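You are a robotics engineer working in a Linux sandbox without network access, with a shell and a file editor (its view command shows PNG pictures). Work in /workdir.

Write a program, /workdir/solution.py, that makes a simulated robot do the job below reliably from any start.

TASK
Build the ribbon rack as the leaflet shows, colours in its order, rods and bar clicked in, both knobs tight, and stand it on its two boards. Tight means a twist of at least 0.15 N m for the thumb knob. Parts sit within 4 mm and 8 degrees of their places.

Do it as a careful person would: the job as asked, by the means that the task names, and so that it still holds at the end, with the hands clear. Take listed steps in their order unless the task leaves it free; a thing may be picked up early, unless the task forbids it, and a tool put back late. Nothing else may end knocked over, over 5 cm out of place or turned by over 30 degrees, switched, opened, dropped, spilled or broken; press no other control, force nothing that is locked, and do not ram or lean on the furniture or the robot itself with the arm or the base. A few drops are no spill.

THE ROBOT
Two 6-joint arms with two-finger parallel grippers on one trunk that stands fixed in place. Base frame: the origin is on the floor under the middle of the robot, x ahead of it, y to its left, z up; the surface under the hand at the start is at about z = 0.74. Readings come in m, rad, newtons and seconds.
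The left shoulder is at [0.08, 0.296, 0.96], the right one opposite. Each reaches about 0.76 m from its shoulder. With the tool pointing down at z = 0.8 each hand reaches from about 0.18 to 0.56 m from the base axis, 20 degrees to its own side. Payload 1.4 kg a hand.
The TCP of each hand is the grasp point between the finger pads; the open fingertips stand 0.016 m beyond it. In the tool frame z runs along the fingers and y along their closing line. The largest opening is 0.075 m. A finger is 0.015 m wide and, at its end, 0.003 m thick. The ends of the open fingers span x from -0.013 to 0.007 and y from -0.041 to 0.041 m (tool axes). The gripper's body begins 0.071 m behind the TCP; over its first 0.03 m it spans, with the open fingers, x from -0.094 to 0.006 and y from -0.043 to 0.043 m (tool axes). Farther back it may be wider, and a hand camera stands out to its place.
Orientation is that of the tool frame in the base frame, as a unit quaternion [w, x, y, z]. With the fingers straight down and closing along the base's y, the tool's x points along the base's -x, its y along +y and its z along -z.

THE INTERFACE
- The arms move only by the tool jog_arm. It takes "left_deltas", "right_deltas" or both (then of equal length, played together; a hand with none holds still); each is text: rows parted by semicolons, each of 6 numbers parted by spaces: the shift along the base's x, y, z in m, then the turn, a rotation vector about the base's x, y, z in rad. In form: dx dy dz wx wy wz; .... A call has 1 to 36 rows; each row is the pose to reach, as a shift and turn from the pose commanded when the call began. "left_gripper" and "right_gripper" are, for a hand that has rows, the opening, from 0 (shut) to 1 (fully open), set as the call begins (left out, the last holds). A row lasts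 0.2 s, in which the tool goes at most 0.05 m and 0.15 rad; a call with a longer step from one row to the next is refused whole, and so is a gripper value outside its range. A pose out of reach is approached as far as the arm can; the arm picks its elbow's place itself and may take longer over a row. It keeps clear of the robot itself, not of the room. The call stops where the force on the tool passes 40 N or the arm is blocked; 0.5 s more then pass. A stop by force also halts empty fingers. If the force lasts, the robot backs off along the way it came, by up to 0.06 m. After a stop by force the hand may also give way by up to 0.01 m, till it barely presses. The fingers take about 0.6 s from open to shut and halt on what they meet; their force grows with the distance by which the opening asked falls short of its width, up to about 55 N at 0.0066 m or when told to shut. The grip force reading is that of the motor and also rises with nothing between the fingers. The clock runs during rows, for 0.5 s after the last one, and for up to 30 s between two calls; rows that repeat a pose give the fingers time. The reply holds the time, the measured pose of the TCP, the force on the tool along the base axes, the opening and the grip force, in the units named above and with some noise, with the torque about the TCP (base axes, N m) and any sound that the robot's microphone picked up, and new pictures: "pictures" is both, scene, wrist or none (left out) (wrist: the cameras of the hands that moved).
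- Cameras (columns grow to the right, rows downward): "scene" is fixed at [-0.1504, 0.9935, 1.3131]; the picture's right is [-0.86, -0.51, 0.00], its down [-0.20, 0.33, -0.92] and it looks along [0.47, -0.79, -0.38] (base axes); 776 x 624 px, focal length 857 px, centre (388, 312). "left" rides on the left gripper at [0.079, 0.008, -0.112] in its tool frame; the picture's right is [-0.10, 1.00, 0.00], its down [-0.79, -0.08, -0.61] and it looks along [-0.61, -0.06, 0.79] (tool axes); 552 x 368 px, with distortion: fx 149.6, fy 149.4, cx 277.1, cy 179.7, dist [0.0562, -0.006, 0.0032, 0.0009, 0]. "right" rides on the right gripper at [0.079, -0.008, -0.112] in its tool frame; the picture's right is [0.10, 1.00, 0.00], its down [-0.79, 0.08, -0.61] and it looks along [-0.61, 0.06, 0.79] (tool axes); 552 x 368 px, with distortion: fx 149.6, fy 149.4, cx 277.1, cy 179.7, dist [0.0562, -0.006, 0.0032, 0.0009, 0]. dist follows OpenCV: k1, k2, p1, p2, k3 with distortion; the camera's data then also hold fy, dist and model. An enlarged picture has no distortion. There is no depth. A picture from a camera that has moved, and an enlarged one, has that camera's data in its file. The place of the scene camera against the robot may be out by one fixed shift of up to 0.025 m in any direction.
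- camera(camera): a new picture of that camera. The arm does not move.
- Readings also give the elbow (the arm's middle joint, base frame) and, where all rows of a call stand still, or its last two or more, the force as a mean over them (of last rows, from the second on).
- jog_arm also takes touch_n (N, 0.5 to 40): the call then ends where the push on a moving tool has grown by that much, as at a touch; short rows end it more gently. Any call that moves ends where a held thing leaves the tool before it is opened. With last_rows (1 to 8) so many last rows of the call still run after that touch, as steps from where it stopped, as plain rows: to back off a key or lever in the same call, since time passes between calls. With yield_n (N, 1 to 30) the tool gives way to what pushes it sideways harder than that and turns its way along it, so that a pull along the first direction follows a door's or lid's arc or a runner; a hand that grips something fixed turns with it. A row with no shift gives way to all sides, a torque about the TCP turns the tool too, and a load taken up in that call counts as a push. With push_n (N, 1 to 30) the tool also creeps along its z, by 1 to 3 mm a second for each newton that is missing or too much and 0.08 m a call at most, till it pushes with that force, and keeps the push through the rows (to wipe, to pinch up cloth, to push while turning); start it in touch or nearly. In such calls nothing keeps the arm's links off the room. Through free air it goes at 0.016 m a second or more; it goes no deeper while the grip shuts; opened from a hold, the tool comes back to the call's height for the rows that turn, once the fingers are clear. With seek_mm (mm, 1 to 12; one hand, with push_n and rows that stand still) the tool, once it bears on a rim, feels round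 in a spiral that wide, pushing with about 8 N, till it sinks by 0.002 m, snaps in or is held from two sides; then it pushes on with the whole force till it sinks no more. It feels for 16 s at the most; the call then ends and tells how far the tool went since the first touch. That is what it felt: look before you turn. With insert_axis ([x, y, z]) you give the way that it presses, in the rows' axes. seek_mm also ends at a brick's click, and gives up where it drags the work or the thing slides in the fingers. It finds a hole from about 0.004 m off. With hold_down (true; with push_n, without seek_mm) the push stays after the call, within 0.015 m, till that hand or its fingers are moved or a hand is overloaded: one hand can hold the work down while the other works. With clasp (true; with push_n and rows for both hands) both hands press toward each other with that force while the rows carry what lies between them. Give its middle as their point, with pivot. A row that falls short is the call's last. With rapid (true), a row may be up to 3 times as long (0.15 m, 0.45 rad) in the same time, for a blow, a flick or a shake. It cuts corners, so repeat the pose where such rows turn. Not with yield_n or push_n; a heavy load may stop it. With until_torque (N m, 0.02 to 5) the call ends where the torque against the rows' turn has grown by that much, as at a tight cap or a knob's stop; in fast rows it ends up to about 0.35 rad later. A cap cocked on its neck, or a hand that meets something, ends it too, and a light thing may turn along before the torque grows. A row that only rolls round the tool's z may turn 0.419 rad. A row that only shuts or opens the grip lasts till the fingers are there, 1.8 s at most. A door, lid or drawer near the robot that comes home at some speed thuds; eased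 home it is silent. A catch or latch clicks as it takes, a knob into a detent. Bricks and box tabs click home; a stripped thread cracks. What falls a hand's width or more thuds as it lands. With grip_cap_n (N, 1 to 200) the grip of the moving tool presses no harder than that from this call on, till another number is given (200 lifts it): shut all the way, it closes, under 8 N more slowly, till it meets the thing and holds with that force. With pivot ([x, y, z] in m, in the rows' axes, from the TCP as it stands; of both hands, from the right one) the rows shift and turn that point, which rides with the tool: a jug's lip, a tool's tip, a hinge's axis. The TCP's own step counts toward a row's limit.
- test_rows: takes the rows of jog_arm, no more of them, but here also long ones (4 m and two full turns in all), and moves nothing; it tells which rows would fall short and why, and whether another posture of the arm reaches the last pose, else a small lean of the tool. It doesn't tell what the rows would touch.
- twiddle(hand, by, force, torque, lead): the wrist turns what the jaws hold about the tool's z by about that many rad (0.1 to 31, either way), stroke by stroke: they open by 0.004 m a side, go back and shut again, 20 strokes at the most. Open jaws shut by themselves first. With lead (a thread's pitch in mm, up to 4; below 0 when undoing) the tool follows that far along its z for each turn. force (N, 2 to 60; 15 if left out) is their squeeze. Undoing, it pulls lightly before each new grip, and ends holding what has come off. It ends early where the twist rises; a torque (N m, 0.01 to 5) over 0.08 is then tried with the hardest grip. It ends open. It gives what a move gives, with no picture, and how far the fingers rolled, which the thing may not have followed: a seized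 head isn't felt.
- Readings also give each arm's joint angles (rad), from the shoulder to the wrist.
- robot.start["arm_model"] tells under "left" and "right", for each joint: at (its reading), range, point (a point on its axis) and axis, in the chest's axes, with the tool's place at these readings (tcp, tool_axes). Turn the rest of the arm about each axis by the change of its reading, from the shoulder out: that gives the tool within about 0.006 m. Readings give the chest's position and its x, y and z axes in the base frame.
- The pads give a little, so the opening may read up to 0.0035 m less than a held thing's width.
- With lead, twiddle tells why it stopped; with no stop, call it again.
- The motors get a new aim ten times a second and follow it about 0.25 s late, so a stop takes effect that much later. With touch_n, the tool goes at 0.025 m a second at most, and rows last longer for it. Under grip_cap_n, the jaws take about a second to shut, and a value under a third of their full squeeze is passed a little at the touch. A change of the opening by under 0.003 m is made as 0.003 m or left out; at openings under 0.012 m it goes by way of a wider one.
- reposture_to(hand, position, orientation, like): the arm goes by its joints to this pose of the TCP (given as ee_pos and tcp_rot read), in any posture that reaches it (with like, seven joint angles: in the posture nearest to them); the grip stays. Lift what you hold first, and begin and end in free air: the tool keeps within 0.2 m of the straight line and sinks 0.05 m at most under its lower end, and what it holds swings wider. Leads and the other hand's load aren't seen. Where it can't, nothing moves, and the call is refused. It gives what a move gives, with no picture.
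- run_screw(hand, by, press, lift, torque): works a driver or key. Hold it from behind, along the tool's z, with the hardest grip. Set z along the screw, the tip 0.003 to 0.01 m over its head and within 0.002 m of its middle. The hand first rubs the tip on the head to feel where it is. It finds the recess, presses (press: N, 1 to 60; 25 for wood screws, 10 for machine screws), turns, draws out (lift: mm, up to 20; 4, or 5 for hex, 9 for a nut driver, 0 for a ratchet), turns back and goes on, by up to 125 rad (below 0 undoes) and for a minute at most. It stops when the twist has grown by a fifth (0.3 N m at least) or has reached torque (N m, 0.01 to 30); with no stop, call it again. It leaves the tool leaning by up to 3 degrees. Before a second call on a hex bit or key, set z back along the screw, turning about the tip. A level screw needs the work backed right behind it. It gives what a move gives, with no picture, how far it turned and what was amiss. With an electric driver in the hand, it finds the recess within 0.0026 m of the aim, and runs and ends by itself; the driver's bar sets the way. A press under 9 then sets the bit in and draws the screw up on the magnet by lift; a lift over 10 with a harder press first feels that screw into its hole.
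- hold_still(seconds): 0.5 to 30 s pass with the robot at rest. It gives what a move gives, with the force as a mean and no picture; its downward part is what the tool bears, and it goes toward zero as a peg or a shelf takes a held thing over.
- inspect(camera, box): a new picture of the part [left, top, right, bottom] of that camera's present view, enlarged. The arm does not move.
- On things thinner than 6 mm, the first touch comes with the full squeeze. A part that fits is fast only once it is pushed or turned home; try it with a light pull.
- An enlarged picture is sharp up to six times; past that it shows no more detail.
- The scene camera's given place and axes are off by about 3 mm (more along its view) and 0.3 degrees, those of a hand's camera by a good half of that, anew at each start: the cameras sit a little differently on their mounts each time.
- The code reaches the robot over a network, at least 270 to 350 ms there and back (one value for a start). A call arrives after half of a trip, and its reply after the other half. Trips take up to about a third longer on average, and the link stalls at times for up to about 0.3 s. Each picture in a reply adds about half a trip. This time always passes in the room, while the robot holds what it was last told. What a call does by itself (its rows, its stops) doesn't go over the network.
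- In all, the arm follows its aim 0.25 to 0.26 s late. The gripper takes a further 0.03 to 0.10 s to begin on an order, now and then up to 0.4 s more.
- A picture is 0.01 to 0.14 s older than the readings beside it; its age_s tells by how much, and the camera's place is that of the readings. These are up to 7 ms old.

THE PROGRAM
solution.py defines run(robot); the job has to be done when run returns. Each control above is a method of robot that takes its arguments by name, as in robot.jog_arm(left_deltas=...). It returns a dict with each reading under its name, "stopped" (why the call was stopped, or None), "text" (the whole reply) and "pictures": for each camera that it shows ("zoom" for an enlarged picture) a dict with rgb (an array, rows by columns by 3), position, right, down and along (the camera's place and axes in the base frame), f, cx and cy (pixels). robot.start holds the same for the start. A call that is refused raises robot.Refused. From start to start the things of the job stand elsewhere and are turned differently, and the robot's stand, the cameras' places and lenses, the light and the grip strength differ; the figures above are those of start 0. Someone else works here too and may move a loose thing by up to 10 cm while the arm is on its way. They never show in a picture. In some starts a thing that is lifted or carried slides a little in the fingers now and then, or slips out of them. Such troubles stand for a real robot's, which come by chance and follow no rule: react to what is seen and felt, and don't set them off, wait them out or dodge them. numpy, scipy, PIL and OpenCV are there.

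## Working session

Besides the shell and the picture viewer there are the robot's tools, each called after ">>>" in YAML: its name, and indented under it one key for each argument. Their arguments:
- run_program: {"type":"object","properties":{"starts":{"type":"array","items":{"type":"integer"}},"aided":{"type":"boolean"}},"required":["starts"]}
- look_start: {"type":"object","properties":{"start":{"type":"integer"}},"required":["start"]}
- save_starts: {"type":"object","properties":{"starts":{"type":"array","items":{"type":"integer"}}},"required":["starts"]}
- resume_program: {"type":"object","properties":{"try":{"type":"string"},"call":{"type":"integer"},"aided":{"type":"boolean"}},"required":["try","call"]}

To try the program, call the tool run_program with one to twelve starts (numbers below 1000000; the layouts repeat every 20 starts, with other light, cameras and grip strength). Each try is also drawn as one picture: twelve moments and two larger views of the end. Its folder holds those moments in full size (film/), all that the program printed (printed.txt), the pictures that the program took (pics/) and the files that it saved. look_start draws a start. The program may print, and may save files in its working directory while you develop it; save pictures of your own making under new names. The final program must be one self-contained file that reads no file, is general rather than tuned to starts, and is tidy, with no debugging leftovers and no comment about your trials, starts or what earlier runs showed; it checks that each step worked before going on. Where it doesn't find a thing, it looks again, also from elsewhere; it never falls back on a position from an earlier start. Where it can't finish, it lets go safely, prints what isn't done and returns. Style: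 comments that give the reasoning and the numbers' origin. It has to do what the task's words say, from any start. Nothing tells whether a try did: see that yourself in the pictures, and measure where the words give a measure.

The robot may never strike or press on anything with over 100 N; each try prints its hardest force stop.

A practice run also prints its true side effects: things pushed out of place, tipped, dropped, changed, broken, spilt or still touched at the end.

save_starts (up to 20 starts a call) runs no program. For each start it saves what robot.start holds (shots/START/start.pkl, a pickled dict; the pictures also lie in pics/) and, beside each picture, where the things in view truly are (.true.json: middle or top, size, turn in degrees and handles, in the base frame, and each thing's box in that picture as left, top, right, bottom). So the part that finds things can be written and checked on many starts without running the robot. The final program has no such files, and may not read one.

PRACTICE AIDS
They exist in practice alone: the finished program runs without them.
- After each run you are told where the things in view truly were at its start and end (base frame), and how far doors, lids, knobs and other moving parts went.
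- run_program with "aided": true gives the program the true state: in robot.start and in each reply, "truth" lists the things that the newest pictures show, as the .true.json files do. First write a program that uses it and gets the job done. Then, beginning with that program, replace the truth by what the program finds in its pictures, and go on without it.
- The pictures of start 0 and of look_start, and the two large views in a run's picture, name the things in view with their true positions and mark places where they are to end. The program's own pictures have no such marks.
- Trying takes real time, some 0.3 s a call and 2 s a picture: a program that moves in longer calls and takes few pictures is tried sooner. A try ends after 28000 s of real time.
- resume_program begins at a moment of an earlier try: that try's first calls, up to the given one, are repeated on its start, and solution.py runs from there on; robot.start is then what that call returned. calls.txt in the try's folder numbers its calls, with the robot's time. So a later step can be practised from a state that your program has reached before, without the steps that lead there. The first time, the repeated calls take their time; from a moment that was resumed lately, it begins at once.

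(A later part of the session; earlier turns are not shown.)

```bash
cd /workdir && cat src/h_job.py
```

```text
# ---------------------------------------------------------------------------------------------------------------------
# Handling parts.

class Hands(Bench):
    """Finds, fetches and sets down parts with whichever arm suits."""

    NUDGED, MOVED = doubt(3, 0.5, 0.3, 3), doubt(10, 1, 0.5, 10)
    SLID, SLID_FAR = doubt(0.8, 0.8, 1.2, 0.5), doubt(5, 5, 10, 5)

    def __init__(self, robot):
        super().__init__(robot)
        self.attempt = 0        # at the present step; later ones keep smaller margins and leave more to chance

    def travel(self, arm, goal, opening=None, exact=False):
        load = [put(inverse(arm.pose) @ part.pose, part.skin[::3]) for part in self.riders(arm)]
        load = Block(np.concatenate(load)) if load else None
        corners = Space(self, arm, moving=True).way(goal, max(arm.width, opening or 0), load)
        self.guard(arm, arm.move(*corners, opening=opening, exact=exact))

    def guard(self, arm, reply):
        """Checks that a move went through, and that what the hand held is still there."""
        for part in self.parts:
            if part.parent is arm and arm.width + PAD_GIVE < girth(part)[0] - 4 * MM:
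                part.attach(None)
                part.found, part.fallen = False, True
                raise Mishap(f"the {part.name} is not in the fingers")
        if reply["stopped"]:
            raise Mishap(f"the {arm.side} arm was stopped: {reply['stopped']}")

    def station(self, arm, goal):
        if np.linalg.norm(twist_between(arm.pose, goal) * [1, 1, 1, 0.3, 0.3, 0.3]) > 25 * MM:
            self.travel(arm, goal, OPENING if not self.riders(arm) else None)

    def make_room(self, arm, point):
        """Takes the other arm away if it is near where this one is to work."""
        other = self.other(arm)
        if (other.pose[1, 3] - point[1]) * other.sign < 0.23:
            self.park(other)

    def park(self, arm):
        self.station(arm, pose([0.28, 0.44 * arm.sign, 0.97], tool_axes(0, 12 * DEG)))

    def watch(self, arm):
        """Holds a camera where it sees the rack from the side, through the gap between its fingers."""
        rack = self.base.position
        self.station(arm, pose([rack[0], rack[1] + 0.28 * arm.sign, 0.91], tool_axes(-90 * DEG * arm.sign, 30 * DEG)))

    def other(self, arm):
        return self.right if arm is self.left else self.left

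    def overlook(self, arm, x=0.30, y=0.22):
        self.station(arm, pose([x, y * arm.sign, 0.99], tool_axes(0, 12 * DEG)))
        return arm.picture()

    def survey(self):
        """Finds all the parts, and learns how the cameras sit from the look of their own fingertips."""
        for arm in self.arms:
            arm.move(pose([0.30, 0.22 * arm.sign, 0.99], tool_axes(0, 12 * DEG)), opening=OPENING)
            self.see(arm.picture(arm.tips.edges(arm.camera.position)["at"]), arm.tips)
        for arm, parts in ((self.left, [self.base, *self.rolls.values()]),
                           (self.right, [self.lid, *self.rods, self.bar, *self.knobs])):
            overview = arm.picture()
            if self.base.found:
                self.look(arm, self.base)
            for part in parts:
                self.spot(arm, part, self.guesses(overview, part))
        # The fingers may have hidden some. The bar comes last, as it is found by way of the rods.
        for part in sorted(self.parts, key=lambda part: part is self.bar):
            if not part.found:
                self.find(part)
        self.place_trays()

    def find(self, part):
        """Looks for a part from one place after another, and then once more in case it has fallen over."""
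        dbg("find", part.name)
        arms = sorted(self.arms, key=lambda arm: -arm.sign * part.position[1])
        views = [(arm, x, y) for x, y in ((0.30, 0.22), (0.38, 0.05), (0.26, 0.36), (0.26, 0.05)) for arm in arms]
        for part.fallen in sorted({part.fallen, True}):
            for arm, x, y in views[self.attempt:] + views[:self.attempt]:
                self.make_room(arm, [x, y * arm.sign])
                self.spot(arm, part, self.guesses(self.overlook(arm, x, y), part))
                if part.found and part.round and part.on_side:
                    self.examine(part)
                if part.found:
                    if self.surveyed:
                        self.place_leaflet(part)
                    return
        raise Trouble(f"the {part.name} is nowhere to be seen")

    def examine(self, part):
        """Checks a part on its side from close by, where it shows better which end is which."""
        choice = self.choose(part)
        if choice is None:
            part.found = False
            return
        arm, hand = choice[0], part.pose @ choice[1]
        self.make_room(arm, part.position)
        self.travel(arm, shifted(hand, (self.headroom(part, hand) + 20 * MM) * UP), OPENING)
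        flip = pose(2 * part.skin[:, 2].mean() * UP, turn([np.pi, 0, 0]))
        self.spot(arm, part, [[part.pose, part.pose @ flip]])

    def track(self, arm, part, *doubts):
        """Learns where a part is from a picture, allowing for more and more that may have happened to it."""
        before = self.belief.cov.copy()
        for sigma in doubts:
            part.loosen(sigma)
            if self.look(arm, part, margin=10 + 1500 * sigma[0])[0]:
                return True
        self.belief.cov = before
        return False

    def keep_track(self, part, *arms):
        """Looks at a part on the table with these cameras; at least one has to see it."""
        if not any([self.track(arm, part, np.zeros(6), self.NUDGED, self.MOVED) for arm in arms]):
            part.found = False
            raise Mishap(f"the {part.name} is not where it was")

    def confirm(self, arm, part):
        """Checks that a part sits on the rack as it should, with either camera."""
        for count, eye in enumerate([arm, self.other(arm)] * 2):
            if count == 2:
                self.watch(eye)
            elif count == 3:
                self.overlook(eye, self.base.position[0] - 0.04, 0.14)
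            if self.track(eye, self.base, np.zeros(6), self.NUDGED, self.MOVED) and self.look(eye, part)[0]:
                return
        part.attach(None)
        part.found, part.fallen = False, True
        raise Mishap(f"the {part.name} does not sit as it should")

    def choose(self, part, goal=None):
        """The best arm and grip for taking a part to its goal, or None."""
        rated = []
        carried, slack = [part] + self.riders(part), min(self.attempt / 4, 0.6)
        half = girth(part)[1] / MM / 2
        jaws = taper((16, -6, 7, -half, half), (-14, -28, 7, -half, half))
        for arm in self.arms:
            here, there = Space(self, arm, slack=slack), Space(self, arm, carried, slack=slack)
            for grip, mark in grips(part):
                hand = part.pose @ grip
                ease = here.ease(hand, girth(part)[1], self.headroom(part, hand))
                # Nothing else, such as a tray's rim, may come between the fingers.
                between = there.gap(jaws, hand)
                if ease > 0 and between > 0.5 * MM:
                    ease += min(between / (3 * MM), 1) + (goal.best(there, part, inverse(grip))[0] if goal else 0)
                    rated.append((ease - mark + 0.2 * self.attempt * self.random.normal(), arm, grip))
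        ease, *choice = max(rated, key=lambda entry: entry[0], default=[-np.inf])
        dbg("choose", part.name, "%.2f" % ease, *([choice[0].side, _where_hand(part.pose @ choice[1])] if choice else []))
        return choice if ease > -np.inf else None

    def headroom(self, part, hand):
        """How far over its grip the hand has to be for the fingertips to clear the part by about 15 mm."""
        return round(put(part.pose, part.skin)[:, 2].max() + 32 * MM - hand[2, 3], 2)

    def pick(self, arm, part, grip):
        self.make_room(arm, part.position)
        rise = self.headroom(part, part.pose @ grip)
        self.travel(arm, shifted(part.pose @ grip, rise * UP), girth(part)[1], exact=True)
        self.keep_track(part, arm)
        arm.settle(shifted(part.pose @ grip, rise * UP), 3 * MM)
        self.guard(arm, arm.move(part.pose @ grip, exact=True, touch_n=6))
        self.keep_track(part, arm)
        arm.settle(part.pose @ grip, 1.2 * MM, touch_n=6)
        arm.grip(0)
        if abs(arm.width + PAD_GIVE - girth(part)[0]) > 2 * MM:
            arm.grip(girth(part)[1])
            arm.move(shifted(arm.pose, rise * UP), stride=15 * MM)
            part.loosen(self.NUDGED)
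            raise Mishap(f"the fingers did not close on the {part.name} alone")
        part.attach(arm)
        part.loosen(self.SLID_FAR if part.fallen else doubt(1, 0.5, 1, 1))
        part.sunk = part.fallen = False
        self.guard(arm, arm.move(shifted(arm.pose, 25 * MM * UP), stride=8 * MM))

    def check_hold(self, arm, part):
        if not self.track(arm, part, self.SLID, self.SLID_FAR):
            raise Mishap(f"the {part.name} lies oddly in the fingers")

    def fetch(self, part, goal):
        """Gets a part into a hand that can take it to its goal. Gives the arm and the seat."""
        for _ in range(4):
            if not part.found:
                self.find(part)
            if part.parent not in self.arms:
                choice = self.choose(part, goal) or self.choose(part, self.stopover(part, goal))
                self.pick(choice[0], part, choice[1])
            arm = part.parent
            self.check_hold(arm, part)
            seat = goal.best(Space(self, arm, slack=1), part, part.local)[1]
            if seat is not None:
                return arm, seat
            self.lay(part, self.stopover(part, goal))
        raise Mishap(f"no grip suits the {part.name}")

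    def free_places(self, part, near, rests):
        """Poses of a part on the table or a tray, clear of all else, the nearest to a point first. `rests` are its
        poses on a floor at the origin."""
        cloud, shape = Space(self, self.left, [part] + self.riders(part)).cloud, Block(part.skin[::3])
        spots = [(x, y) for x in np.arange(self.front + 50 * MM, 0.46, 25 * MM) for y in np.arange(-0.3, 0.31, 25 * MM)]
        for spot in sorted(spots, key=lambda spot: np.linalg.norm(spot - near[:2]) + 2 * abs(spot[0] - 0.33)):
            for rest in rests:
                frame = shifted(rest, [*spot, self.floor(spot)])
                if shape.distance(put(inverse(frame), cloud)) > 12 * MM:
                    yield frame

    def stopover(self, part, goal):
        """A free place that the part can be taken to now, and to its goal from there."""
        parent, local = part.parent, part.local
        halfway = (goal.world(goal.seats[0])[:3, 3] + part.position) / 2
        places = self.free_places(part, halfway, rests(part, part.on_side, 30))
        # An upright rod would topple.
        if (part.kind != "rod" or part.on_side) and (parent in self.arms or self.choose(part)):
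            for frame in islice(places, 300):
                stop = Goal(None, spun(frame) if part.round and not part.on_side else [frame], 25 * MM)
                if parent in self.arms:
                    there = stop.best(Space(self, parent, slack=0.6), part, local)[1] is not None
                else:
                    there = self.choose(part, stop)
                part.parent, part.local = None, frame
                onward = there and self.choose(part, goal)
                part.parent, part.local = parent, local
                if onward:
                    return stop
        part.found = parent in self.arms
        raise Mishap(f"the {part.name} cannot be taken to its place")

    def put_by(self, part):
        """Frees a hand of a part that may lie anyhow in its fingers, by lowering it until it touches."""
        arm = part.parent
        space, rest = Space(self, arm, slack=1), pose(axes=part.pose[:3, :3])
        rest[2, 3] = -put(rest, part.skin)[:, 2].min()
        for frame in self.free_places(part, part.position, [rest]):
            hand = frame @ inverse(part.local)
            if space.ease(hand, girth(part)[1], 40 * MM) > -np.inf:
                self.make_room(arm, hand[:3, 3])
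                self.travel(arm, shifted(hand, 40 * MM * UP))
                arm.creep(shifted(hand, -3 * MM * UP), touch_n=4)
                self.let_go(arm, part, None, frame, self.MOVED, self.headroom(part, arm.pose))
                part.found, part.fallen = False, True
                return
        raise Mishap(f"there is no room to put the {part.name} down")

    def withdraw(self):
        """Puts down what is still held, and takes both hands up and away."""
        for arm in self.arms:
            with suppress(Mishap, self.robot.Refused):
                for part in self.parts:
                    if part.parent is arm:
                        self.put_by(part)
                self.park(arm)

    def bring(self, part, goal):
        """Fetches a part and holds it over its seat. Gives the arm, and the hand's pose for any height over the seat."""
        if goal.onto is not None and not self.base.found:
            self.find(self.base)
        arm, seat = self.fetch(part, goal)

        def aim(height):
            return shifted(goal.world(seat), height * UP) @ inverse(part.local)

        self.make_room(arm, goal.world(seat)[:3, 3])
        self.travel(arm, aim(goal.rise), exact=True)
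        return arm, aim

    def let_go(self, arm, part, onto, local, sigma, rise):
        arm.press(0)
        arm.grip(girth(part)[1] - 4 * MM)
        part.assume(onto, local, sigma)
        arm.move(shifted(arm.pose, rise * UP), stride=15 * MM)

    def lay(self, part, goal):
        """Puts a part down on the table or a tray."""
        arm, aim = self.bring(part, goal)
        self.check_hold(arm, part)
        self.set_down(arm, part, aim(0) @ part.local)

    def set_down(self, arm, part, seat):
        arm.creep(shifted(seat, -1.5 * MM * UP) @ inverse(part.local), touch_n=4)
        self.guard(arm, arm.press(1))
        seat = pose([*part.position[:2], seat[2, 3]], seat[:3, :3])
        self.let_go(arm, part, None, seat, doubt(3, 0.3, 0.1, 2), self.headroom(part, arm.pose))
        self.keep_track(part, arm)

    def line_up(self, arm, part, aim, height, landmarks):
        """Holds a part just over where it goes in, by what both cameras see of it and of the rack. One camera alone
        cannot tell well how far away a thing is."""
        self.check_hold(arm, part)
        self.watch(self.other(arm))
        self.keep_track(self.base, *self.arms)
        for _ in range(2):
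            self.look(self.other(arm), part, also=landmarks, margin=30)
            arm.settle(aim(height), 0.8 * MM, touch_n=4)
            self.look(arm, part, *landmarks)
        arm.settle(aim(height), 0.6 * MM, touch_n=4)

    def feel_in(self, arm, part, aim, mouth):
        """Lowers a part 5 mm into a fit whose rim it meets at the height `mouth`. If it stops on the rim, the soft arm
        presses with only 3 N, but may drag the rack a little. So the rack is looked at anew, and after three misses
        spots round about are tried."""
        # Going down, the joints' friction takes the hand off its line, mostly outward.
        stray = 0.9 * MM * unit((arm.pose[:3, 3] - arm.points[0])[:2])
        for shift in [np.zeros(2)] * 3 + [radius * np.array([np.cos(angle), np.sin(angle)])
                                          for radius in (1.2 * MM, 2.4 * MM) for angle in np.arange(5) * 144 * DEG]:
            self.guard(arm, arm.creep(shifted(aim(mouth - 5 * MM), [*shift - stray, 0])))
            miss = twist_between(aim(mouth - 5 * MM), arm.pose)
            dbg("feel", part.name, shift * 1e3, stray * 1e3, miss[:3] * 1e3)
            if miss[2] < 2.3 * MM:
                return True
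            stray += 0.4 * (miss[:2] - shift)
            arm.move(shifted(aim(mouth + 3 * MM), [*shift - stray, 0]))
            self.base.loosen(doubt(1.5, 0, 0, 1))
            part.loosen(doubt(0.2, 0.2, 0.3, 0.2))
            self.look(self.other(arm), part, self.base)
        return False

    def back_out(self, arm, aim, height, message):
        arm.press(0)
        arm.move(shifted(arm.pose, (aim(height)[2, 3] - arm.pose[2, 3]) * UP), stride=8 * MM)
        raise Mishap(message)


# ---------------------------------------------------------------------------------------------------------------------
# The job, in the leaflet's order.

STACKS = {"far": ["purple", "blue", "pink", "black"], "middle": ["red", "orange", "yellow", "green"]}
TIGHT = 0.23    # N m; 0.15 is asked for, and the reading has some 0.03 of noise and as much of friction in it


class Job(Hands):
    def lane(self):
        """How far ahead the rack's middle is to be, and the y of the trays' rims to its right and left. Both upright
        hands reach only about 0.45 m from their shoulders, so it is kept near."""
        x = max(0.32, self.front + BOARD_LENGTH / 2 - 35 * MM)
        left, right = (put(tray.pose, tray.skin) for tray in self.trays)
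        left, right = (rim[np.abs(rim[:, 0] - x) < BOARD_LENGTH / 2 + 5 * MM, 1] for rim in (left, right))
        return x, right.max(), left.min()

    @property
    def front(self):
        """x of the trays' near ends. The table reaches at least 30 mm nearer."""
        return min(put(tray.pose, tray.skin)[:, 0].min() for tray in self.trays)

    def lay_base(self):
        x, right, left = self.lane()
        y = np.clip(-0.01, right + 48 * MM, left - 48 * MM)
        self.lay(self.base, Goal(None, [pose([x, y, TABLE], turn(-90 * DEG * UP))], 25 * MM))

    def plant(self, rod, hole):
        seat = pose(HOLES[hole] + BOARD_THICK * UP)
        arm, aim = self.bring(rod, Goal(self.base, spun(seat), TENON + 15 * MM))

        self.line_up(arm, rod, aim, TENON + 4 * MM, [self.base])
        if not self.feel_in(arm, rod, aim, TENON):
            self.back_out(arm, aim, TENON + 15 * MM, f"the {rod.name} did not find its hole")
        self.guard(arm, arm.creep(shifted(arm.pose, (aim(-1 * MM)[2, 3] - arm.pose[2, 3]) * UP)))
        self.base.loosen(doubt(2, 0, 0, 2))
        dbg("proud", (arm.pose[2, 3] - aim(0)[2, 3]) * 1e3)
        # It clicks in at 12 to 18 N.
        if not any("snap" in arm.press(newtons)["text"] for newtons in (14, 20, 26, 32)):
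            self.back_out(arm, aim, TENON + 15 * MM, f"the {rod.name} did not click in")
        self.let_go(arm, rod, self.base, seat, doubt(0.1, 0.2, 0.3, 0), self.headroom(rod, arm.pose))
        self.confirm(arm, rod)

    def thread(self, colour, hole):
        roll, rod = self.rolls[colour], self.posts[hole]
        level = sum(ROLL_HEIGHTS[below] for below in STACKS[hole][:STACKS[hole].index(colour)])
        # The stud would meet the palm, so the lowest rolls slide the last part of the way by themselves.
        start = max(level, 50 * MM)
        top = SPAN + STUD - start
        arm, aim = self.bring(roll, Goal(rod, spun(pose(start * UP)), top + 15 * MM))
        self.line_up(arm, roll, aim, top + 4 * MM, [self.base, rod])
        # The bore passes the stud freely, but can catch on the rod's shoulder, 2 mm below its top.
        if not self.feel_in(arm, roll, aim, SPAN - 2 * MM - start):
            self.back_out(arm, aim, top + 15 * MM, f"the {roll.name} did not go onto its rod")
        space = Space(self, arm)
        low = min([0] + [height for height in np.arange(level - start, 0, 2 * MM)
                         if space.room(aim(height), arm.width)[1] > -5 * MM])
        self.guard(arm, arm.creep(aim(low)))
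        dbg("roll at", put(inverse(rod.pose), roll.position) * 1e3, "wanted", (start + low) * 1e3)
        self.base.loosen(doubt(1, 0, 0, 1))
        self.let_go(arm, roll, rod, pose(level * UP), doubt(0.7, 0.5, 0.5, 0), aim(top + 15 * MM)[2, 3] - arm.pose[2, 3])
        self.confirm(arm, roll)

    def close(self):
        seat = pose((BOARD_THICK + SPAN) * UP)
        arm, aim = self.bring(self.lid, Goal(self.base, [seat], STUD + 15 * MM))
        self.line_up(arm, self.lid, aim, STUD + 4 * MM, [self.base, self.bar, *self.rods])
        if not (self.feel_in(arm, self.lid, aim, STUD) and self.feel_in(arm, self.lid, aim, PIN - 1 * MM)):
            self.back_out(arm, aim, STUD + 15 * MM, "the closing board did not go onto the studs")
        self.guard(arm, arm.creep(aim(-2 * MM)))
        self.base.loosen(doubt(1, 0, 0, 1))
        dbg("lid at", put(inverse(self.base.pose), self.lid.position) * 1e3)
        self.let_go(arm, self.lid, self.base, seat, doubt(0.5, 0.5, 0.5, 0.5), 45 * MM)
        self.confirm(arm, self.lid)

    def cap(self, knob, hole):
        rod, tip = self.posts[hole], STUD - BOARD_THICK
        seat = pose((SPAN + BOARD_THICK) * UP)
        arm, aim = self.bring(knob, Goal(rod, spun(seat), tip + 15 * MM))
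        self.line_up(arm, knob, aim, tip + 4 * MM, [self.base, self.lid, rod])
        if not self.feel_in(arm, knob, aim, tip):
            self.back_out(arm, aim, tip + 15 * MM, "the knob did not go onto its stud")
        # The thread takes hold about 4 mm above the board.
        self.guard(arm, arm.creep(aim(3 * MM)))
        self.base.loosen(doubt(1, 0, 0, 1))
        self.let_go(arm, knob, rod, shifted(seat, 4 * MM * UP), doubt(0.2, 1, 0.5, 0), self.headroom(knob, arm.pose))
        self.confirm(arm, knob)

    def tighten(self, knob):
        """Screws a knob down stroke by stroke. The hand pushes down as it turns, as only the table's friction keeps
        the rack from turning along."""
        if not self.base.found:
            self.find(self.base)
        arm = max((self.right, self.left), key=lambda arm: len(stroke(arm, knob)))
        self.make_room(arm, knob.position)
        self.travel(arm, shifted(stroke(arm, knob)[0], 25 * MM * UP), 45 * MM, exact=True)
        twist = 0
        # Four turns of 1 mm take about eight strokes.
        for _ in range(24):
            self.keep_track(self.base, arm)
            self.look(arm, knob, margin=20)
            hands = stroke(arm, knob)
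            arm.settle(hands[0], 1 * MM)
            arm.grip(0)
            dbg("stroke", len(hands), "gap", (knob.local[2, 3] - SPAN - BOARD_THICK) * 1e3)
            if abs(arm.width + PAD_GIVE - girth(knob)[0]) < 2.5 * MM:
                twist = self.screw(arm, knob, len(hands) - 1, seated=twist > 0.1)
            arm.press(0)
            arm.grip(45 * MM)
            self.base.loosen(doubt(2, 0, 0, 3))
            knob.loosen(doubt(0, 0.5, 0, 0))
            if twist >= TIGHT:
                arm.move(shifted(arm.pose, 25 * MM * UP), stride=15 * MM)
                self.keep_track(self.base, arm)
                self.look(arm, knob, margin=20)
                dbg("tight, gap", (knob.local[2, 3] - SPAN - BOARD_THICK) * 1e3)
                if knob.local[2, 3] > SPAN + BOARD_THICK + 1.5 * MM:
                    raise Mishap("the knob stuck before it was down")
                return
            here = np.argmin([np.linalg.norm(twist_between(arm.pose, hand)[3:]) for hand in hands])
            self.guard(arm, arm.move(*hands[here:0:-12], hands[0]))
        raise Mishap("the knob does not get tight")

    def screw(self, arm, knob, count, seated):
        """Turns a gripped knob by up to `count` tenths of a radian: quickly until it seats, and then bit by bit under
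        a harder push until it is tight. Gives the last twist felt."""
        arm.press(10)
        start, twists = arm.pose, [0, 0]
        path = [arm.reading_for(swivelled(start, knob.position, -step / 10 * UP)) for step in range(count + 1)]
        if not seated:
            rows = [arm.pressing(10, reading) for reading in path[1:35]]
            if not arm.jog(rows + rows[-1:] * 2, until_torque=0.12)["stopped"]:
                return 0
        here = np.argmin([np.linalg.norm(twist_between(arm.reading, reading)[3:]) for reading in path])
        # Under 30 N the rack begins to turn along at about 0.28 N m.
        self.guard(arm, arm.press(30))
        for reading in path[here + 1:]:
            rows = steps(arm.command, arm.pressing(30, reading), 30 * MM)
            self.guard(arm, arm.jog(rows + rows[-1:] * 3))
            twists.append(arm.torque[2])
            dbg("twist", arm.torque, arm.force)
            if min(twists[-2:]) >= TIGHT:
                break
        return min(twists[-2:])

    def take_rack(self, arm):
        """Gets the rack into the hand, 15 mm above the table."""
        rack = self.base

        def hand(back):
            return rack.pose @ swivelled(RACK_GRIP, RACK_PINCH, [0, lean, 0]) @ pose([0, 0, -back])

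        # While the rack lies flat, this grip needs a level hand, which the wrist cannot quite give. So the hand leans,
        # grips lightly, and lets the rack swing into line with its fingers as it lifts.
        for lean in np.arange(0, 21, 2) * DEG:
            if min(arm.leeway(hand(0)), arm.leeway(hand(30 * MM))) > 0.25:
                break
        dbg("lean", lean / DEG)
        self.watch(self.other(arm))
        self.travel(arm, hand(30 * MM), girth(rack)[1], exact=True)
        for back in (22 * MM, 0):
            self.keep_track(rack, *self.arms)
            self.guard(arm, arm.move(hand(back), exact=True, touch_n=6))
        self.keep_track(rack, arm)
        arm.settle(hand(0), 1.2 * MM, touch_n=6)
        arm.grip(0, grip_cap_n=10)
        arm.move(shifted(arm.pose, (15 * MM + BOARD_WIDTH * np.sin(lean)) * UP), stride=3 * MM)
        arm.grip(0, grip_cap_n=200)
        rack.assume(arm, inverse(RACK_GRIP), doubt(3, 1, 1.5, 3))
        self.guard(arm, arm.move(arm.pose))
        self.check_hold(arm, rack)

    def stand_up(self):
        """Tips the rack to the right, onto the boards' square-cornered edges, and sets it down between the trays."""
        arm, rack = self.left, self.base
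        rack.kind = rack.name = "rack"
        if not rack.found:
            self.find(rack)
        if rack.parent is not arm:
            self.take_rack(arm)
        x, right, left = self.lane()
        spot = np.array([x, min(left - 20 * MM, max(0.07, right + 140 * MM)), TABLE])
        edge, yaw = put(rack.pose, [BOARD_WIDTH / 2, 0, 0]), yaw_of(rack.pose[:3, 1]) - np.pi / 2
        # The edge gets over its spot in the first half of the turn, so a slip would leave the rack between the trays.
        angles = np.linspace(angle_between(rack.axis, UP), np.pi / 2, 13)[1:]
        path = [tipped(edge + share * (spot + 15 * MM * UP - edge), yaw - share * wrapped(yaw + np.pi / 2), angle)
                for share, angle in zip(np.minimum(np.arange(1, 13) / 6, 1), angles)]
        self.guard(arm, arm.move(*(frame @ inverse(rack.local) for frame in path), exact=True))
        self.check_hold(arm, rack)
        self.look(self.other(arm), rack, margin=20)
        seat = tipped(spot, -np.pi / 2, np.pi / 2)
        self.guard(arm, arm.move(shifted(seat, 7 * MM * UP) @ inverse(rack.local), exact=True))
        self.set_down(arm, rack, seat)

    def steps(self):
        self.posts = dict(zip(("middle", "far"), self.rods))
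        yield "finding the parts", self.survey
        yield "laying the teal board", self.lay_base
        for hole, rod in {"bar": self.bar, **self.posts}.items():
            yield f"clicking the {rod.name} into the {hole} hole", partial(self.plant, rod, hole)
        for layer in range(4):
            for hole, colours in STACKS.items():
                yield f"putting on the {colours[layer]} roll", partial(self.thread, colours[layer], hole)
        yield "putting on the closing board", self.close
        for knob, hole in zip(self.knobs, STACKS):
            yield f"putting a knob on the {hole} rod", partial(self.cap, knob, hole)
            yield f"tightening the {hole} knob", partial(self.tighten, knob)
        yield "standing the rack up", self.stand_up

    def persist(self, name, step):
        """Tries a step until it works."""
        for self.attempt in range(8):
            try:
                # A new grip may help where the old one keeps failing.
                for part in self.parts:
                    if self.attempt % 4 == 3 and part.parent in self.arms and part.kind != "rack":
                        self.put_by(part)
                return step()
            except (Mishap, self.robot.Refused) as mishap:
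                print(f"While {name}: {mishap}.")
                dbg("MISHAP", mishap)
        raise Trouble(f"{name} failed again and again")


def run(robot):
    job = Job(robot)
    undone = list(job.steps())
    try:
        while undone:
            checkpoint(job, undone[0][0].replace(" ", "_"))
            job.persist(*undone[0])
            del undone[0]
        print("The rack is built and stands on its boards.")
    except Trouble as trouble:
        print(f"Giving up, as {trouble}. Not done: {'; '.join(name for name, _ in undone)}.")
    checkpoint(job, "end")
    job.withdraw()
```

```bash
cd /workdir && cat src/f_find.py src/g_plan.py
```

```text
# ---------------------------------------------------------------------------------------------------------------------
# Finding the parts and keeping track of them.

def hull(pixels):
    return cv2.convexHull(pixels.astype(np.float32))


def centroid(outline):
    moments = cv2.moments(outline)
    return np.float32([moments["m10"], moments["m01"]]) / max(moments["m00"], 1e-6)


def overlap(first, second):
    """Share of their joint area that two convex outlines have in common when they are centred on each other."""
    common = cv2.intersectConvexConvex(first - centroid(first), second - centroid(second))[0]
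    return common / max(cv2.contourArea(first) + cv2.contourArea(second) - common, 1)


def rests(part, on_side, step):
    """Poses of a part on a floor at the origin, `step` degrees apart. An upright rod stands in a socket."""
    yaws = [pose(axes=turn(angle * DEG * UP)) for angle in range(0, 360, step)]
    if on_side:
        return [yaw @ pose(part.skin[:, 0].max() * UP, turn([0, np.pi / 2, 0])) for yaw in yaws]
    return [pose(SOCKET * (part.kind == "rod") * UP)] if part.round else yaws


class Bench:
    """The arms and the parts."""

    GOOD = 0.6      # share of a part's visible edges that must be found in a picture

    def __init__(self, robot):
        self.robot, self.belief = robot, Belief()
        belief = self.belief
        self.left, self.right = Arm(robot, belief, "left"), Arm(robot, belief, "right")
        self.arms = [self.left, self.right]
        self.base = Part(belief, "board", "teal board", board_shape("teal", 4.5 * MM), "teal")
        self.lid = Part(belief, "board", "closing board", board_shape("wood", 4 * MM), "wood")
        self.bar = Part(belief, "rod", "guide bar", rod_shape("metal", 5.5 * MM, PIN), "metal")
        self.rods = [Part(belief, "rod", "rod", rod_shape("wood", 6 * MM, STUD), "wood") for _ in range(2)]
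        self.rolls = {colour: Part(belief, "roll", colour + " roll", roll_shape(colour), colour)
                      for colour in ROLL_HEIGHTS}
        self.knobs = [Part(belief, "knob", "knob", knob_shape(), "knob") for _ in range(2)]
        self.parts = [self.base, self.lid, self.bar, *self.rods, *self.rolls.values(), *self.knobs]
        self.trays = [Part(belief, "tray", "tray", tray_shape(length * MM), "metal") for length in (335, 300)]
        self.plate = Part(belief, "robot", "plate", [PLATE], "black")
        self.leaflet = np.array([0.5, -0.5])    # least x of its foot and y of its right end, from the rod tray
        self.surveyed = False
        self.random = np.random.default_rng(0)

    def solids(self):
        hands = [part for arm in self.arms for part in arm.fingers + [arm.body]]
        return hands + [self.plate] + [part for part in self.parts if part.found]

    def riders(self, carrier):
        return [part for part in self.parts if part.found and part.rides_on(carrier)]

    def place_trays(self):
        """Both trays are laid out the same way every time, so the parts on them tell where they are."""
        centres = np.array([roll.position[:2] for roll in self.rolls.values()])
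        middle = centres.mean(axis=0)
        along = np.linalg.svd(centres - middle)[2][0]
        # The three sockets stand in a row across the rod tray, 112 mm beyond its middle.
        first, second, third = sorted(self.rods + [self.bar], key=lambda rod: rod.position[1])
        axes = turn((yaw_of(third.position - first.position) - np.pi / 2) * UP)
        frames = (pose([*middle, TABLE], turn(yaw_of(along) * UP)),
                  pose([*(second.position - 112 * MM * axes[:, 0])[:2], TABLE], axes))
        # Each shares the errors of a part on it, so that it follows as those are found out.
        for tray, part, frame in zip(self.trays, (self.rolls["green"], second), frames):
            tray.assume(part, inverse(part.pose) @ frame, np.zeros(6))
            tray.attach(None)
        self.surveyed = True
        # The leaflet stands at least 65 mm behind the sockets, and ends at most 100 mm to the right of the middle one.
        self.leaflet = (second.position - self.trays[1].position)[:2] + [65 * MM, -100 * MM]
        for part in self.parts:
            self.place_leaflet(part)

    def place_leaflet(self, part):
        """The leaflet stands behind all parts but those to its right, which leave room for a hand beside it."""
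        (foot, end), skin = self.leaflet, put(part.pose, part.skin) - self.trays[1].position
        x, y = skin.mean(axis=0)[:2]
        if y > end + 40 * MM:
            self.leaflet[0] = max(foot, skin[:, 0].max() + 10 * MM)
        elif x > foot - 65 * MM:
            self.leaflet[1] = max(end, y + 85 * MM)

    def floor(self, point):
        """Height of the table, or of a tray's floor, at a point."""
        spots = [put(inverse(tray.pose), [*point[:2], TRAY]) for tray in self.trays]
        inside = any((tray.shape[0].planes @ [*spot, 1]).max() < 0 for tray, spot in zip(self.trays, spots))
        return TRAY if inside else TABLE

    def see(self, picture, part):
        """Learns from the part's look in a picture, if it is about where it is thought to be."""
        match = Match(picture, part, [] if part.kind == "hand" else self.solids())
        if match.quality < self.GOOD or match.surprise > 5:
            return False
        match.accept()
        return True

    def look(self, arm, *parts, also=(), margin=10):
        """One picture enlarged on the parts; tells for each whether it was seen."""
        shown = [*parts, *(fixed for fixed in [self.bar, *self.rods, self.lid] if fixed.parent in parts)]
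        picture = arm.picture(np.concatenate([part.edges(arm.camera.position)["at"] for part in shown]), margin)
        seen = [self.see(picture, part) for part in parts]
        for part in also:
            self.see(picture, part)
        return seen

    def patches(self, picture, whole):
        """Outlines of the patches in the paints of these parts, as far as no other thing accounts for them."""
        paints = [whole[0].paint] + [part.paint for part in whole if part.paint not in ("metal", "black")]
        mask = np.max([picture.paint(paint) for paint in paints], axis=0) > 0.5
        for known in self.solids() + self.trays:
            points = put(inverse(picture.camera.pose) @ known.pose, known.skin)
            if known not in whole and points[:, 2].min() > 0:
                outline, area = hull(picture.lens.project(points)).astype(int), np.zeros(mask.shape, np.uint8)
                if known.kind != "tray":
                    cv2.fillConvexPoly(area, outline, 1)
                if paints == ["metal"]:
                    # Any thing's outline may look like a streak.
                    mask &= cv2.polylines(area, [outline], True, 1, 7) == 0
                else:
                    mask &= cv2.dilate(area, np.ones((3, 3))) * picture.paint(known.paint, lenient=True) < 0.5
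        # On the rack, the rolls' cream rims part one paint from the next.
        mask = cv2.morphologyEx(mask.astype(np.uint8), cv2.MORPH_CLOSE, np.ones((5, 5) if whole[1:] else (1, 1)))
        labels = cv2.connectedComponents(mask)[1]
        return [hull(np.argwhere(labels == label)[:, ::-1] + 0.5)
                for label in np.flatnonzero(np.bincount(labels.ravel()) >= 15)[1:]]

    def guesses(self, picture, part):
        """For each of the likeliest patches, the few poses of a loose part that would explain it."""
        if part is self.bar and not part.fallen:
            # Bare metal has no colour to go by, but the tray's three sockets are evenly spaced in a row.
            first, second = (rod.pose for rod in self.rods)
            ends = [[shifted(a, a[:3, 3] - b[:3, 3])] for a, b in ((first, second), (second, first))]
            return ends if all(rod.found for rod in self.rods) else []
        whole = [part] + self.riders(part)
        # A rod's tenon and stud do not show its paint.
        coat = np.concatenate([put(inverse(part.pose) @ each.pose, each.skin[np.abs(each.skin[:, 2] - SPAN / 2) <= SPAN / 2])
                               for each in whole])[::len(whole)]
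        ways = rests(part, False, 10) + rests(part, True, 10) * (part.fallen and part.kind != "board")
        groups = []
        for patch in self.patches(picture, whole):
            rated = []
            for rest in ways:
                middle = put(rest, coat).mean(axis=0)
                spot = picture.on_level(centroid(patch), TABLE + middle[2])
                # All that belongs to the job lies within this part of the table.
                if 0.12 < spot[0] < 0.68 and -0.7 < spot[1] < 0.47:
                    floor = self.floor(spot) if self.surveyed else TABLE if part is self.base else TRAY
                    guess = shifted(rest, [*(spot - middle)[:2], floor])
                    drawn = hull(picture.project(put(guess, coat)))
                    rated.append((overlap(patch, drawn), shifted(guess, spot - picture.on_level(centroid(drawn), spot[2]))))
            rated.sort(key=lambda pair: -pair[0])
            group = []
            for share, guess in rated:
                if share > max(0.25, 0.7 * rated[0][0]) and all(np.linalg.norm(twist_between(guess, kept)[3:]) > 1 for kept in group):
                    group.append(guess)
            if group:
                groups.append((rated[0][0], group))
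        return [group for share, group in sorted(groups, key=lambda pair: -pair[0])[:4]]

    def cloud(self, without):
        """Points on the surfaces of all other things."""
        return np.concatenate([put(thing.pose, thing.skin) for thing in self.solids() + self.trays if thing not in without])

    def variants(self, part, guess, eye):
        """Poses to start a match from, each with its doubt. Some of a fallen part's patch may have been missed, and
        it may lie aslant where there is something to prop it up."""
        # A knob, or a part that has been moved, may lie on the table or on a tray.
        height = 2.5 if part.kind == "knob" or self.surveyed else 0.5
        flat = doubt(40, height, 1 if part.kind == "rod" else 0.2, 30)
        yield guess, flat
        shape, cloud = Block(part.skin[::3]), self.cloud([part] + self.riders(part))
        middle, floor = put(guess, part.skin.mean(axis=0)), put(guess, part.skin)[:, 2].min()
        for slide, tilt in self.random.normal(size=(15 * part.fallen, 2, 3)):
            frame = shifted(guess, guess[:3, :3] @ (slide * np.ptp(part.skin, axis=0) / 10) * [1, 1, 0])
            if shape.distance(put(inverse(frame), cloud)) > 4 * MM:
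                yield frame, flat
            else:
                frame = swivelled(frame, middle, tilt * [8, 8, 2] * DEG)
                rise = floor - put(frame, part.skin)[:, 2].min()
                yield shifted(frame, rise * (eye - middle) / (eye - middle)[2]), doubt(40, 4, 5, 30)

    def spot(self, arm, part, groups):
        """Checks guesses at a loose part's pose, with one enlarged picture for each group, and takes the best."""
        def suppose(frame, sigma):
            part.assume(None, frame, sigma)
            part.sunk = part.kind == "rod" and not part.on_side

        part.found, riders = False, self.riders(part)
        quality, best = self.GOOD + 0.1, None
        for group in groups:
            points = np.concatenate([put(guess, part.skin) for guess in group])
            picture = arm.picture(points, margin=14 + 2 * len(riders) + 10 * part.fallen)
            for start in [start for guess in group for start in self.variants(part, guess, arm.camera.position)]:
                suppose(*start)
                match = Match(picture, part, self.solids(), doubt(7, 7, 7, 5))
                # Where other things hide most of a part, the rest of it could be anything.
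                if match.quality > quality and match.count > 0.6 * len(Outline(picture, part, riders).points):
                    quality, best = match.quality, (start, match)
            if quality > 0.8:
                break
        if best is not None:
            suppose(*best[0])
            best[1].accept()
            part.found = True
# ---------------------------------------------------------------------------------------------------------------------
# Choosing grips and ways that the arm can reach and that touch nothing.

class Space:
    """What one arm has to keep clear of, as things now stand. The other hand can make room, so it counts only for a
    move that is about to be made. Plans keep margins, of which `slack` (0 to 1) gives up the most."""

    def __init__(self, bench, arm, without=(), moving=False, slack=0.0):
        self.arm, self.leaflet = arm, bench.leaflet + bench.trays[1].position[:2]
        self.finger_gap, self.body_gap, self.joint_gap = (2 - 2.5 * slack) * MM, (10 - 5 * slack) * MM, 0.1 - 0.05 * slack
        self.cloud = bench.cloud([*without, *(thing for thing in bench.solids()
                                              if thing.rides_on(arm) or thing.kind == "hand" and not moving)])
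        self.known = {}

    def gap(self, block, frame):
        """How far a block is from everything else. The leaflet leans back by about 0.3."""
        corners = put(frame, block.corners)
        near = np.all((self.cloud > corners.min(axis=0) - 30 * MM) & (self.cloud < corners.max(axis=0) + 30 * MM), axis=1)
        (foot, end), skin = self.leaflet, np.r_[corners, put(frame, block.skin)]
        return min(block.distance(put(inverse(frame), self.cloud[near])), PLATE.distance(skin), skin[:, 2].min() - TABLE,
                   np.maximum(foot + 0.3 * (skin[:, 2] - TABLE) - skin[:, 0], end - skin[:, 1]).min())

    def room(self, hand, opening):
        """Clearance to spare for the fingers and for the rest of the hand."""
        fingers = min(self.gap(block, hand @ pose([0, side * opening / 2, 0]))
                      for side, blocks in FINGERS.items() for block in blocks)
        return fingers - self.finger_gap, min(self.gap(block, hand) for block in BODY) - self.body_gap

    def ease(self, hand, opening, rise):
        """How comfortably the hand comes down by `rise` to this pose: up to 3, or minus infinity if it cannot."""
        key = (opening, rise, *np.round(hand[:3].ravel(), 3))
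            self.known[key] = -np.inf
            ends = [hand, shifted(hand, rise * UP)]
            leeway = min(self.arm.leeway(end) for end in ends)
            if leeway > self.joint_gap:
                fingers, body = np.min([self.room(end, opening) for end in ends], axis=0)
                eye, tip = put(hand, self.arm.mount[:3, 3]), put(hand, [[0, 0, 15 * MM]])
                if min(fingers, body) > 0 and not screens(PLATE.planes - [0, 0, 0, 5 * MM], eye, tip)[0]:
                    self.known[key] = np.minimum([leeway / 0.5, fingers / (5 * MM), body / (12 * MM)], 1).sum()
                    self.known[key] -= 0.15 * abs(self.arm.solve(hand)[0][5])

    def way(self, goal, opening, load):
        """Corners of a way up, over and down, no higher than need be."""
        def spare(hand):
            gaps = self.room(hand, opening)
            return min(gaps if load is None else (*gaps, self.gap(load, hand) - 3 * MM))

        def clear(hand):
            # Moving fast, the arm strays by some millimetres; near the ends it may be as close as they are.
            need = min(8 * MM, *(gap + 0.1 * np.linalg.norm(hand[:3, 3] - at) - 1 * MM for at, gap in ends))
            return self.arm.leeway(hand) > least and spare(hand) > need

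        def corner(hand, top, middle):
            # High up the arm reaches less far and the wrist bends more, so the corner may have to be drawn in or out,
            # or the hand turned on its way up.
            inward = 50 * MM * unit((self.arm.points[0] - top[:3, 3]) * [1, 1, 0])
            for option in (top, shifted(top, inward), shifted(top, -inward), pose(top[:3, 3], halfway)):
                if all(map(clear, steps(middle, option, 12 * MM) + steps(hand, option, 12 * MM))):
                    return option

        start = self.arm.pose
        ends = [(hand[:3, 3], spare(hand)) for hand in (start, goal)]
        # The shortest turn of the hand may lead through the last joint's stop; the mean of the joints does not.
        halfway = self.arm.kinematics((self.arm.angles + self.arm.solve(goal)[0]) / 2)[0][:3, :3]
        least = min(0.05, self.arm.leeway(start) - 0.02)
        for height in np.arange(min(start[2, 3], goal[2, 3]), 1.1, 20 * MM):
            tops = [shifted(hand, max(height - hand[2, 3], 0) * UP) for hand in (start, goal)]
            middle = pose((tops[0] + tops[1])[:3, 3] / 2, halfway)
            if clear(middle):
                first, last = corner(start, tops[0], middle), corner(goal, tops[1], middle)
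                if first is not None and last is not None:
                    return first, middle, last, goal
        raise Mishap("there is no clear way for the arm")


def spun(frame):
    """The poses of a round part that differ only in how it is turned about its axis."""
    return [frame @ pose(axes=turn(angle * DEG * UP)) for angle in range(0, 360, 15)]


def pinch(point, yaw, pitch):
    """A hand's pose with the middle of its pads' last 18 mm at a point."""
    axes = tool_axes(yaw, pitch * DEG)
    return pose(point - axes @ [-2 * MM, 0, 8 * MM], axes)


def grips(part):
    """Ways to take a part from above, in its own axes: the hand's pose and a mark against it. A leaning hand reaches
    farther, an upright one nearer."""
    def at(along, height, yaw, pitch):
        # The fingertips' lowest corner stays about 4 mm above what the part lies on.
        return pinch(np.array([0, along, height + 4.5 * abs(np.sin(pitch * DEG))]) * MM, yaw, pitch)

    if part.kind == "board":
        return [(at(along, 12.5, yaw, pitch), abs(along) / 60 + abs(pitch - 10) / 60)
                for along in (0, -20, 20, -40, 40) for yaw in (np.pi / 2, -np.pi / 2) for pitch in (-10, 0, 10, 20, 30, 38)]
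    if part.on_side:
        # The fingertips have to lean back, or the hand would end level when it has turned the part upright. The other
        # grips serve to lay it down in a better way first. On a rod the fingertips go as near to the floor as they may.
        level = pose(axes=turn(yaw_of(-part.pose[2, :2]) * UP) @ turn([0, -np.pi / 2, 0]))
        spots = (58 * MM, 76 * MM, 40 * MM) if part.kind == "rod" else (part.skin[:, 2].mean(),)
        lift = max(0, 11.8 * MM - part.skin[:, 0].max())
        return [(level @ pinch(np.array([along, 0, lift]), yaw, pitch), abs(pitch + 28) / 100)
                for along in spots for yaw in (0, np.pi) for pitch in (-34, -28, -22, -16, 0, 15, 28)]
    height, pitches, best = {"rod": (58, (12, 22, 32), 22), "roll": (12.5, (-18, -8, 0, 8, 18, 28), 12),
                             "knob": (12.5, (-15, 0, 12, 24), 0)}[part.kind]
    return [(frame @ at(0, height, 0, pitch), abs(pitch - best) / 40) for frame in spun(pose()) for pitch in pitches]


def girth(part):
    """A part's width between the fingers, and the opening to come and go with."""
    width = {"board": BOARD_WIDTH, "rod": 11.5 * MM, "roll": 2 * ROLL_RADIUS, "knob": 2 * KNOB_RADIUS,
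             "rack": BOARD_THICK}[part.kind]
    return width, min(OPENING, width + 16 * MM)


def stroke(arm, knob):
    """Poses of a hand on a knob, 0.1 rad apart, for the longest turn to the right that the arm can make. An upright
    hand feels the twist best; one that leans a little reaches some 35 mm farther."""
    point, runs = knob.position + 13.5 * MM * UP, []
    for pitch in (0, 6):
        hands = [pinch(point, yaw_of(point - arm.points[0]) - step / 10, pitch) for step in range(-18, 19)]
        runs += [list(run) for reachable, run in groupby(hands, lambda hand: arm.leeway(hand) > 0.15) if reachable]
    return max(runs, key=len, default=[])


def tipped(point, yaw, angle):
    """The rack's pose when it is tipped about the teal board's square-cornered edge, whose middle is at `point`."""
    return pose(point, turn(yaw * UP) @ turn([0, angle, 0])) @ pose([-BOARD_WIDTH / 2, 0, 0])


# The rack is taken by the closing board's thickness, at the edge that ends on top. Midway between the rods, where its
# weight is centred, the rolls leave room for a finger to go 14 mm deep.
RACK_PINCH = np.array([5 * MM - BOARD_WIDTH / 2, (HOLES["middle"][1] + HOLES["far"][1]) / 2, SPAN + 1.5 * BOARD_THICK])
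RACK_GRIP = pose(RACK_PINCH, turn([0, -np.pi / 2, 0])) @ pinch(np.zeros(3), np.pi / 2, 5)


class Goal:
    """Where a part is to go: poses on a frame (None: the table) that would all do, and the height to come down from."""

    def __init__(self, onto, seats, rise):
        self.onto, self.seats, self.rise = onto, seats, rise

    def world(self, seat):
        return seat if self.onto is None else self.onto.pose @ seat

    def best(self, space, part, hold):
        """The ease of the best seat for a part that lies in the hand as `hold`, and that seat."""
        rated = [(space.ease(self.world(seat) @ inverse(hold), girth(part)[1], self.rise), seat) for seat in self.seats]
        return max([(-np.inf, None)] + rated, key=lambda pair: pair[0])
```

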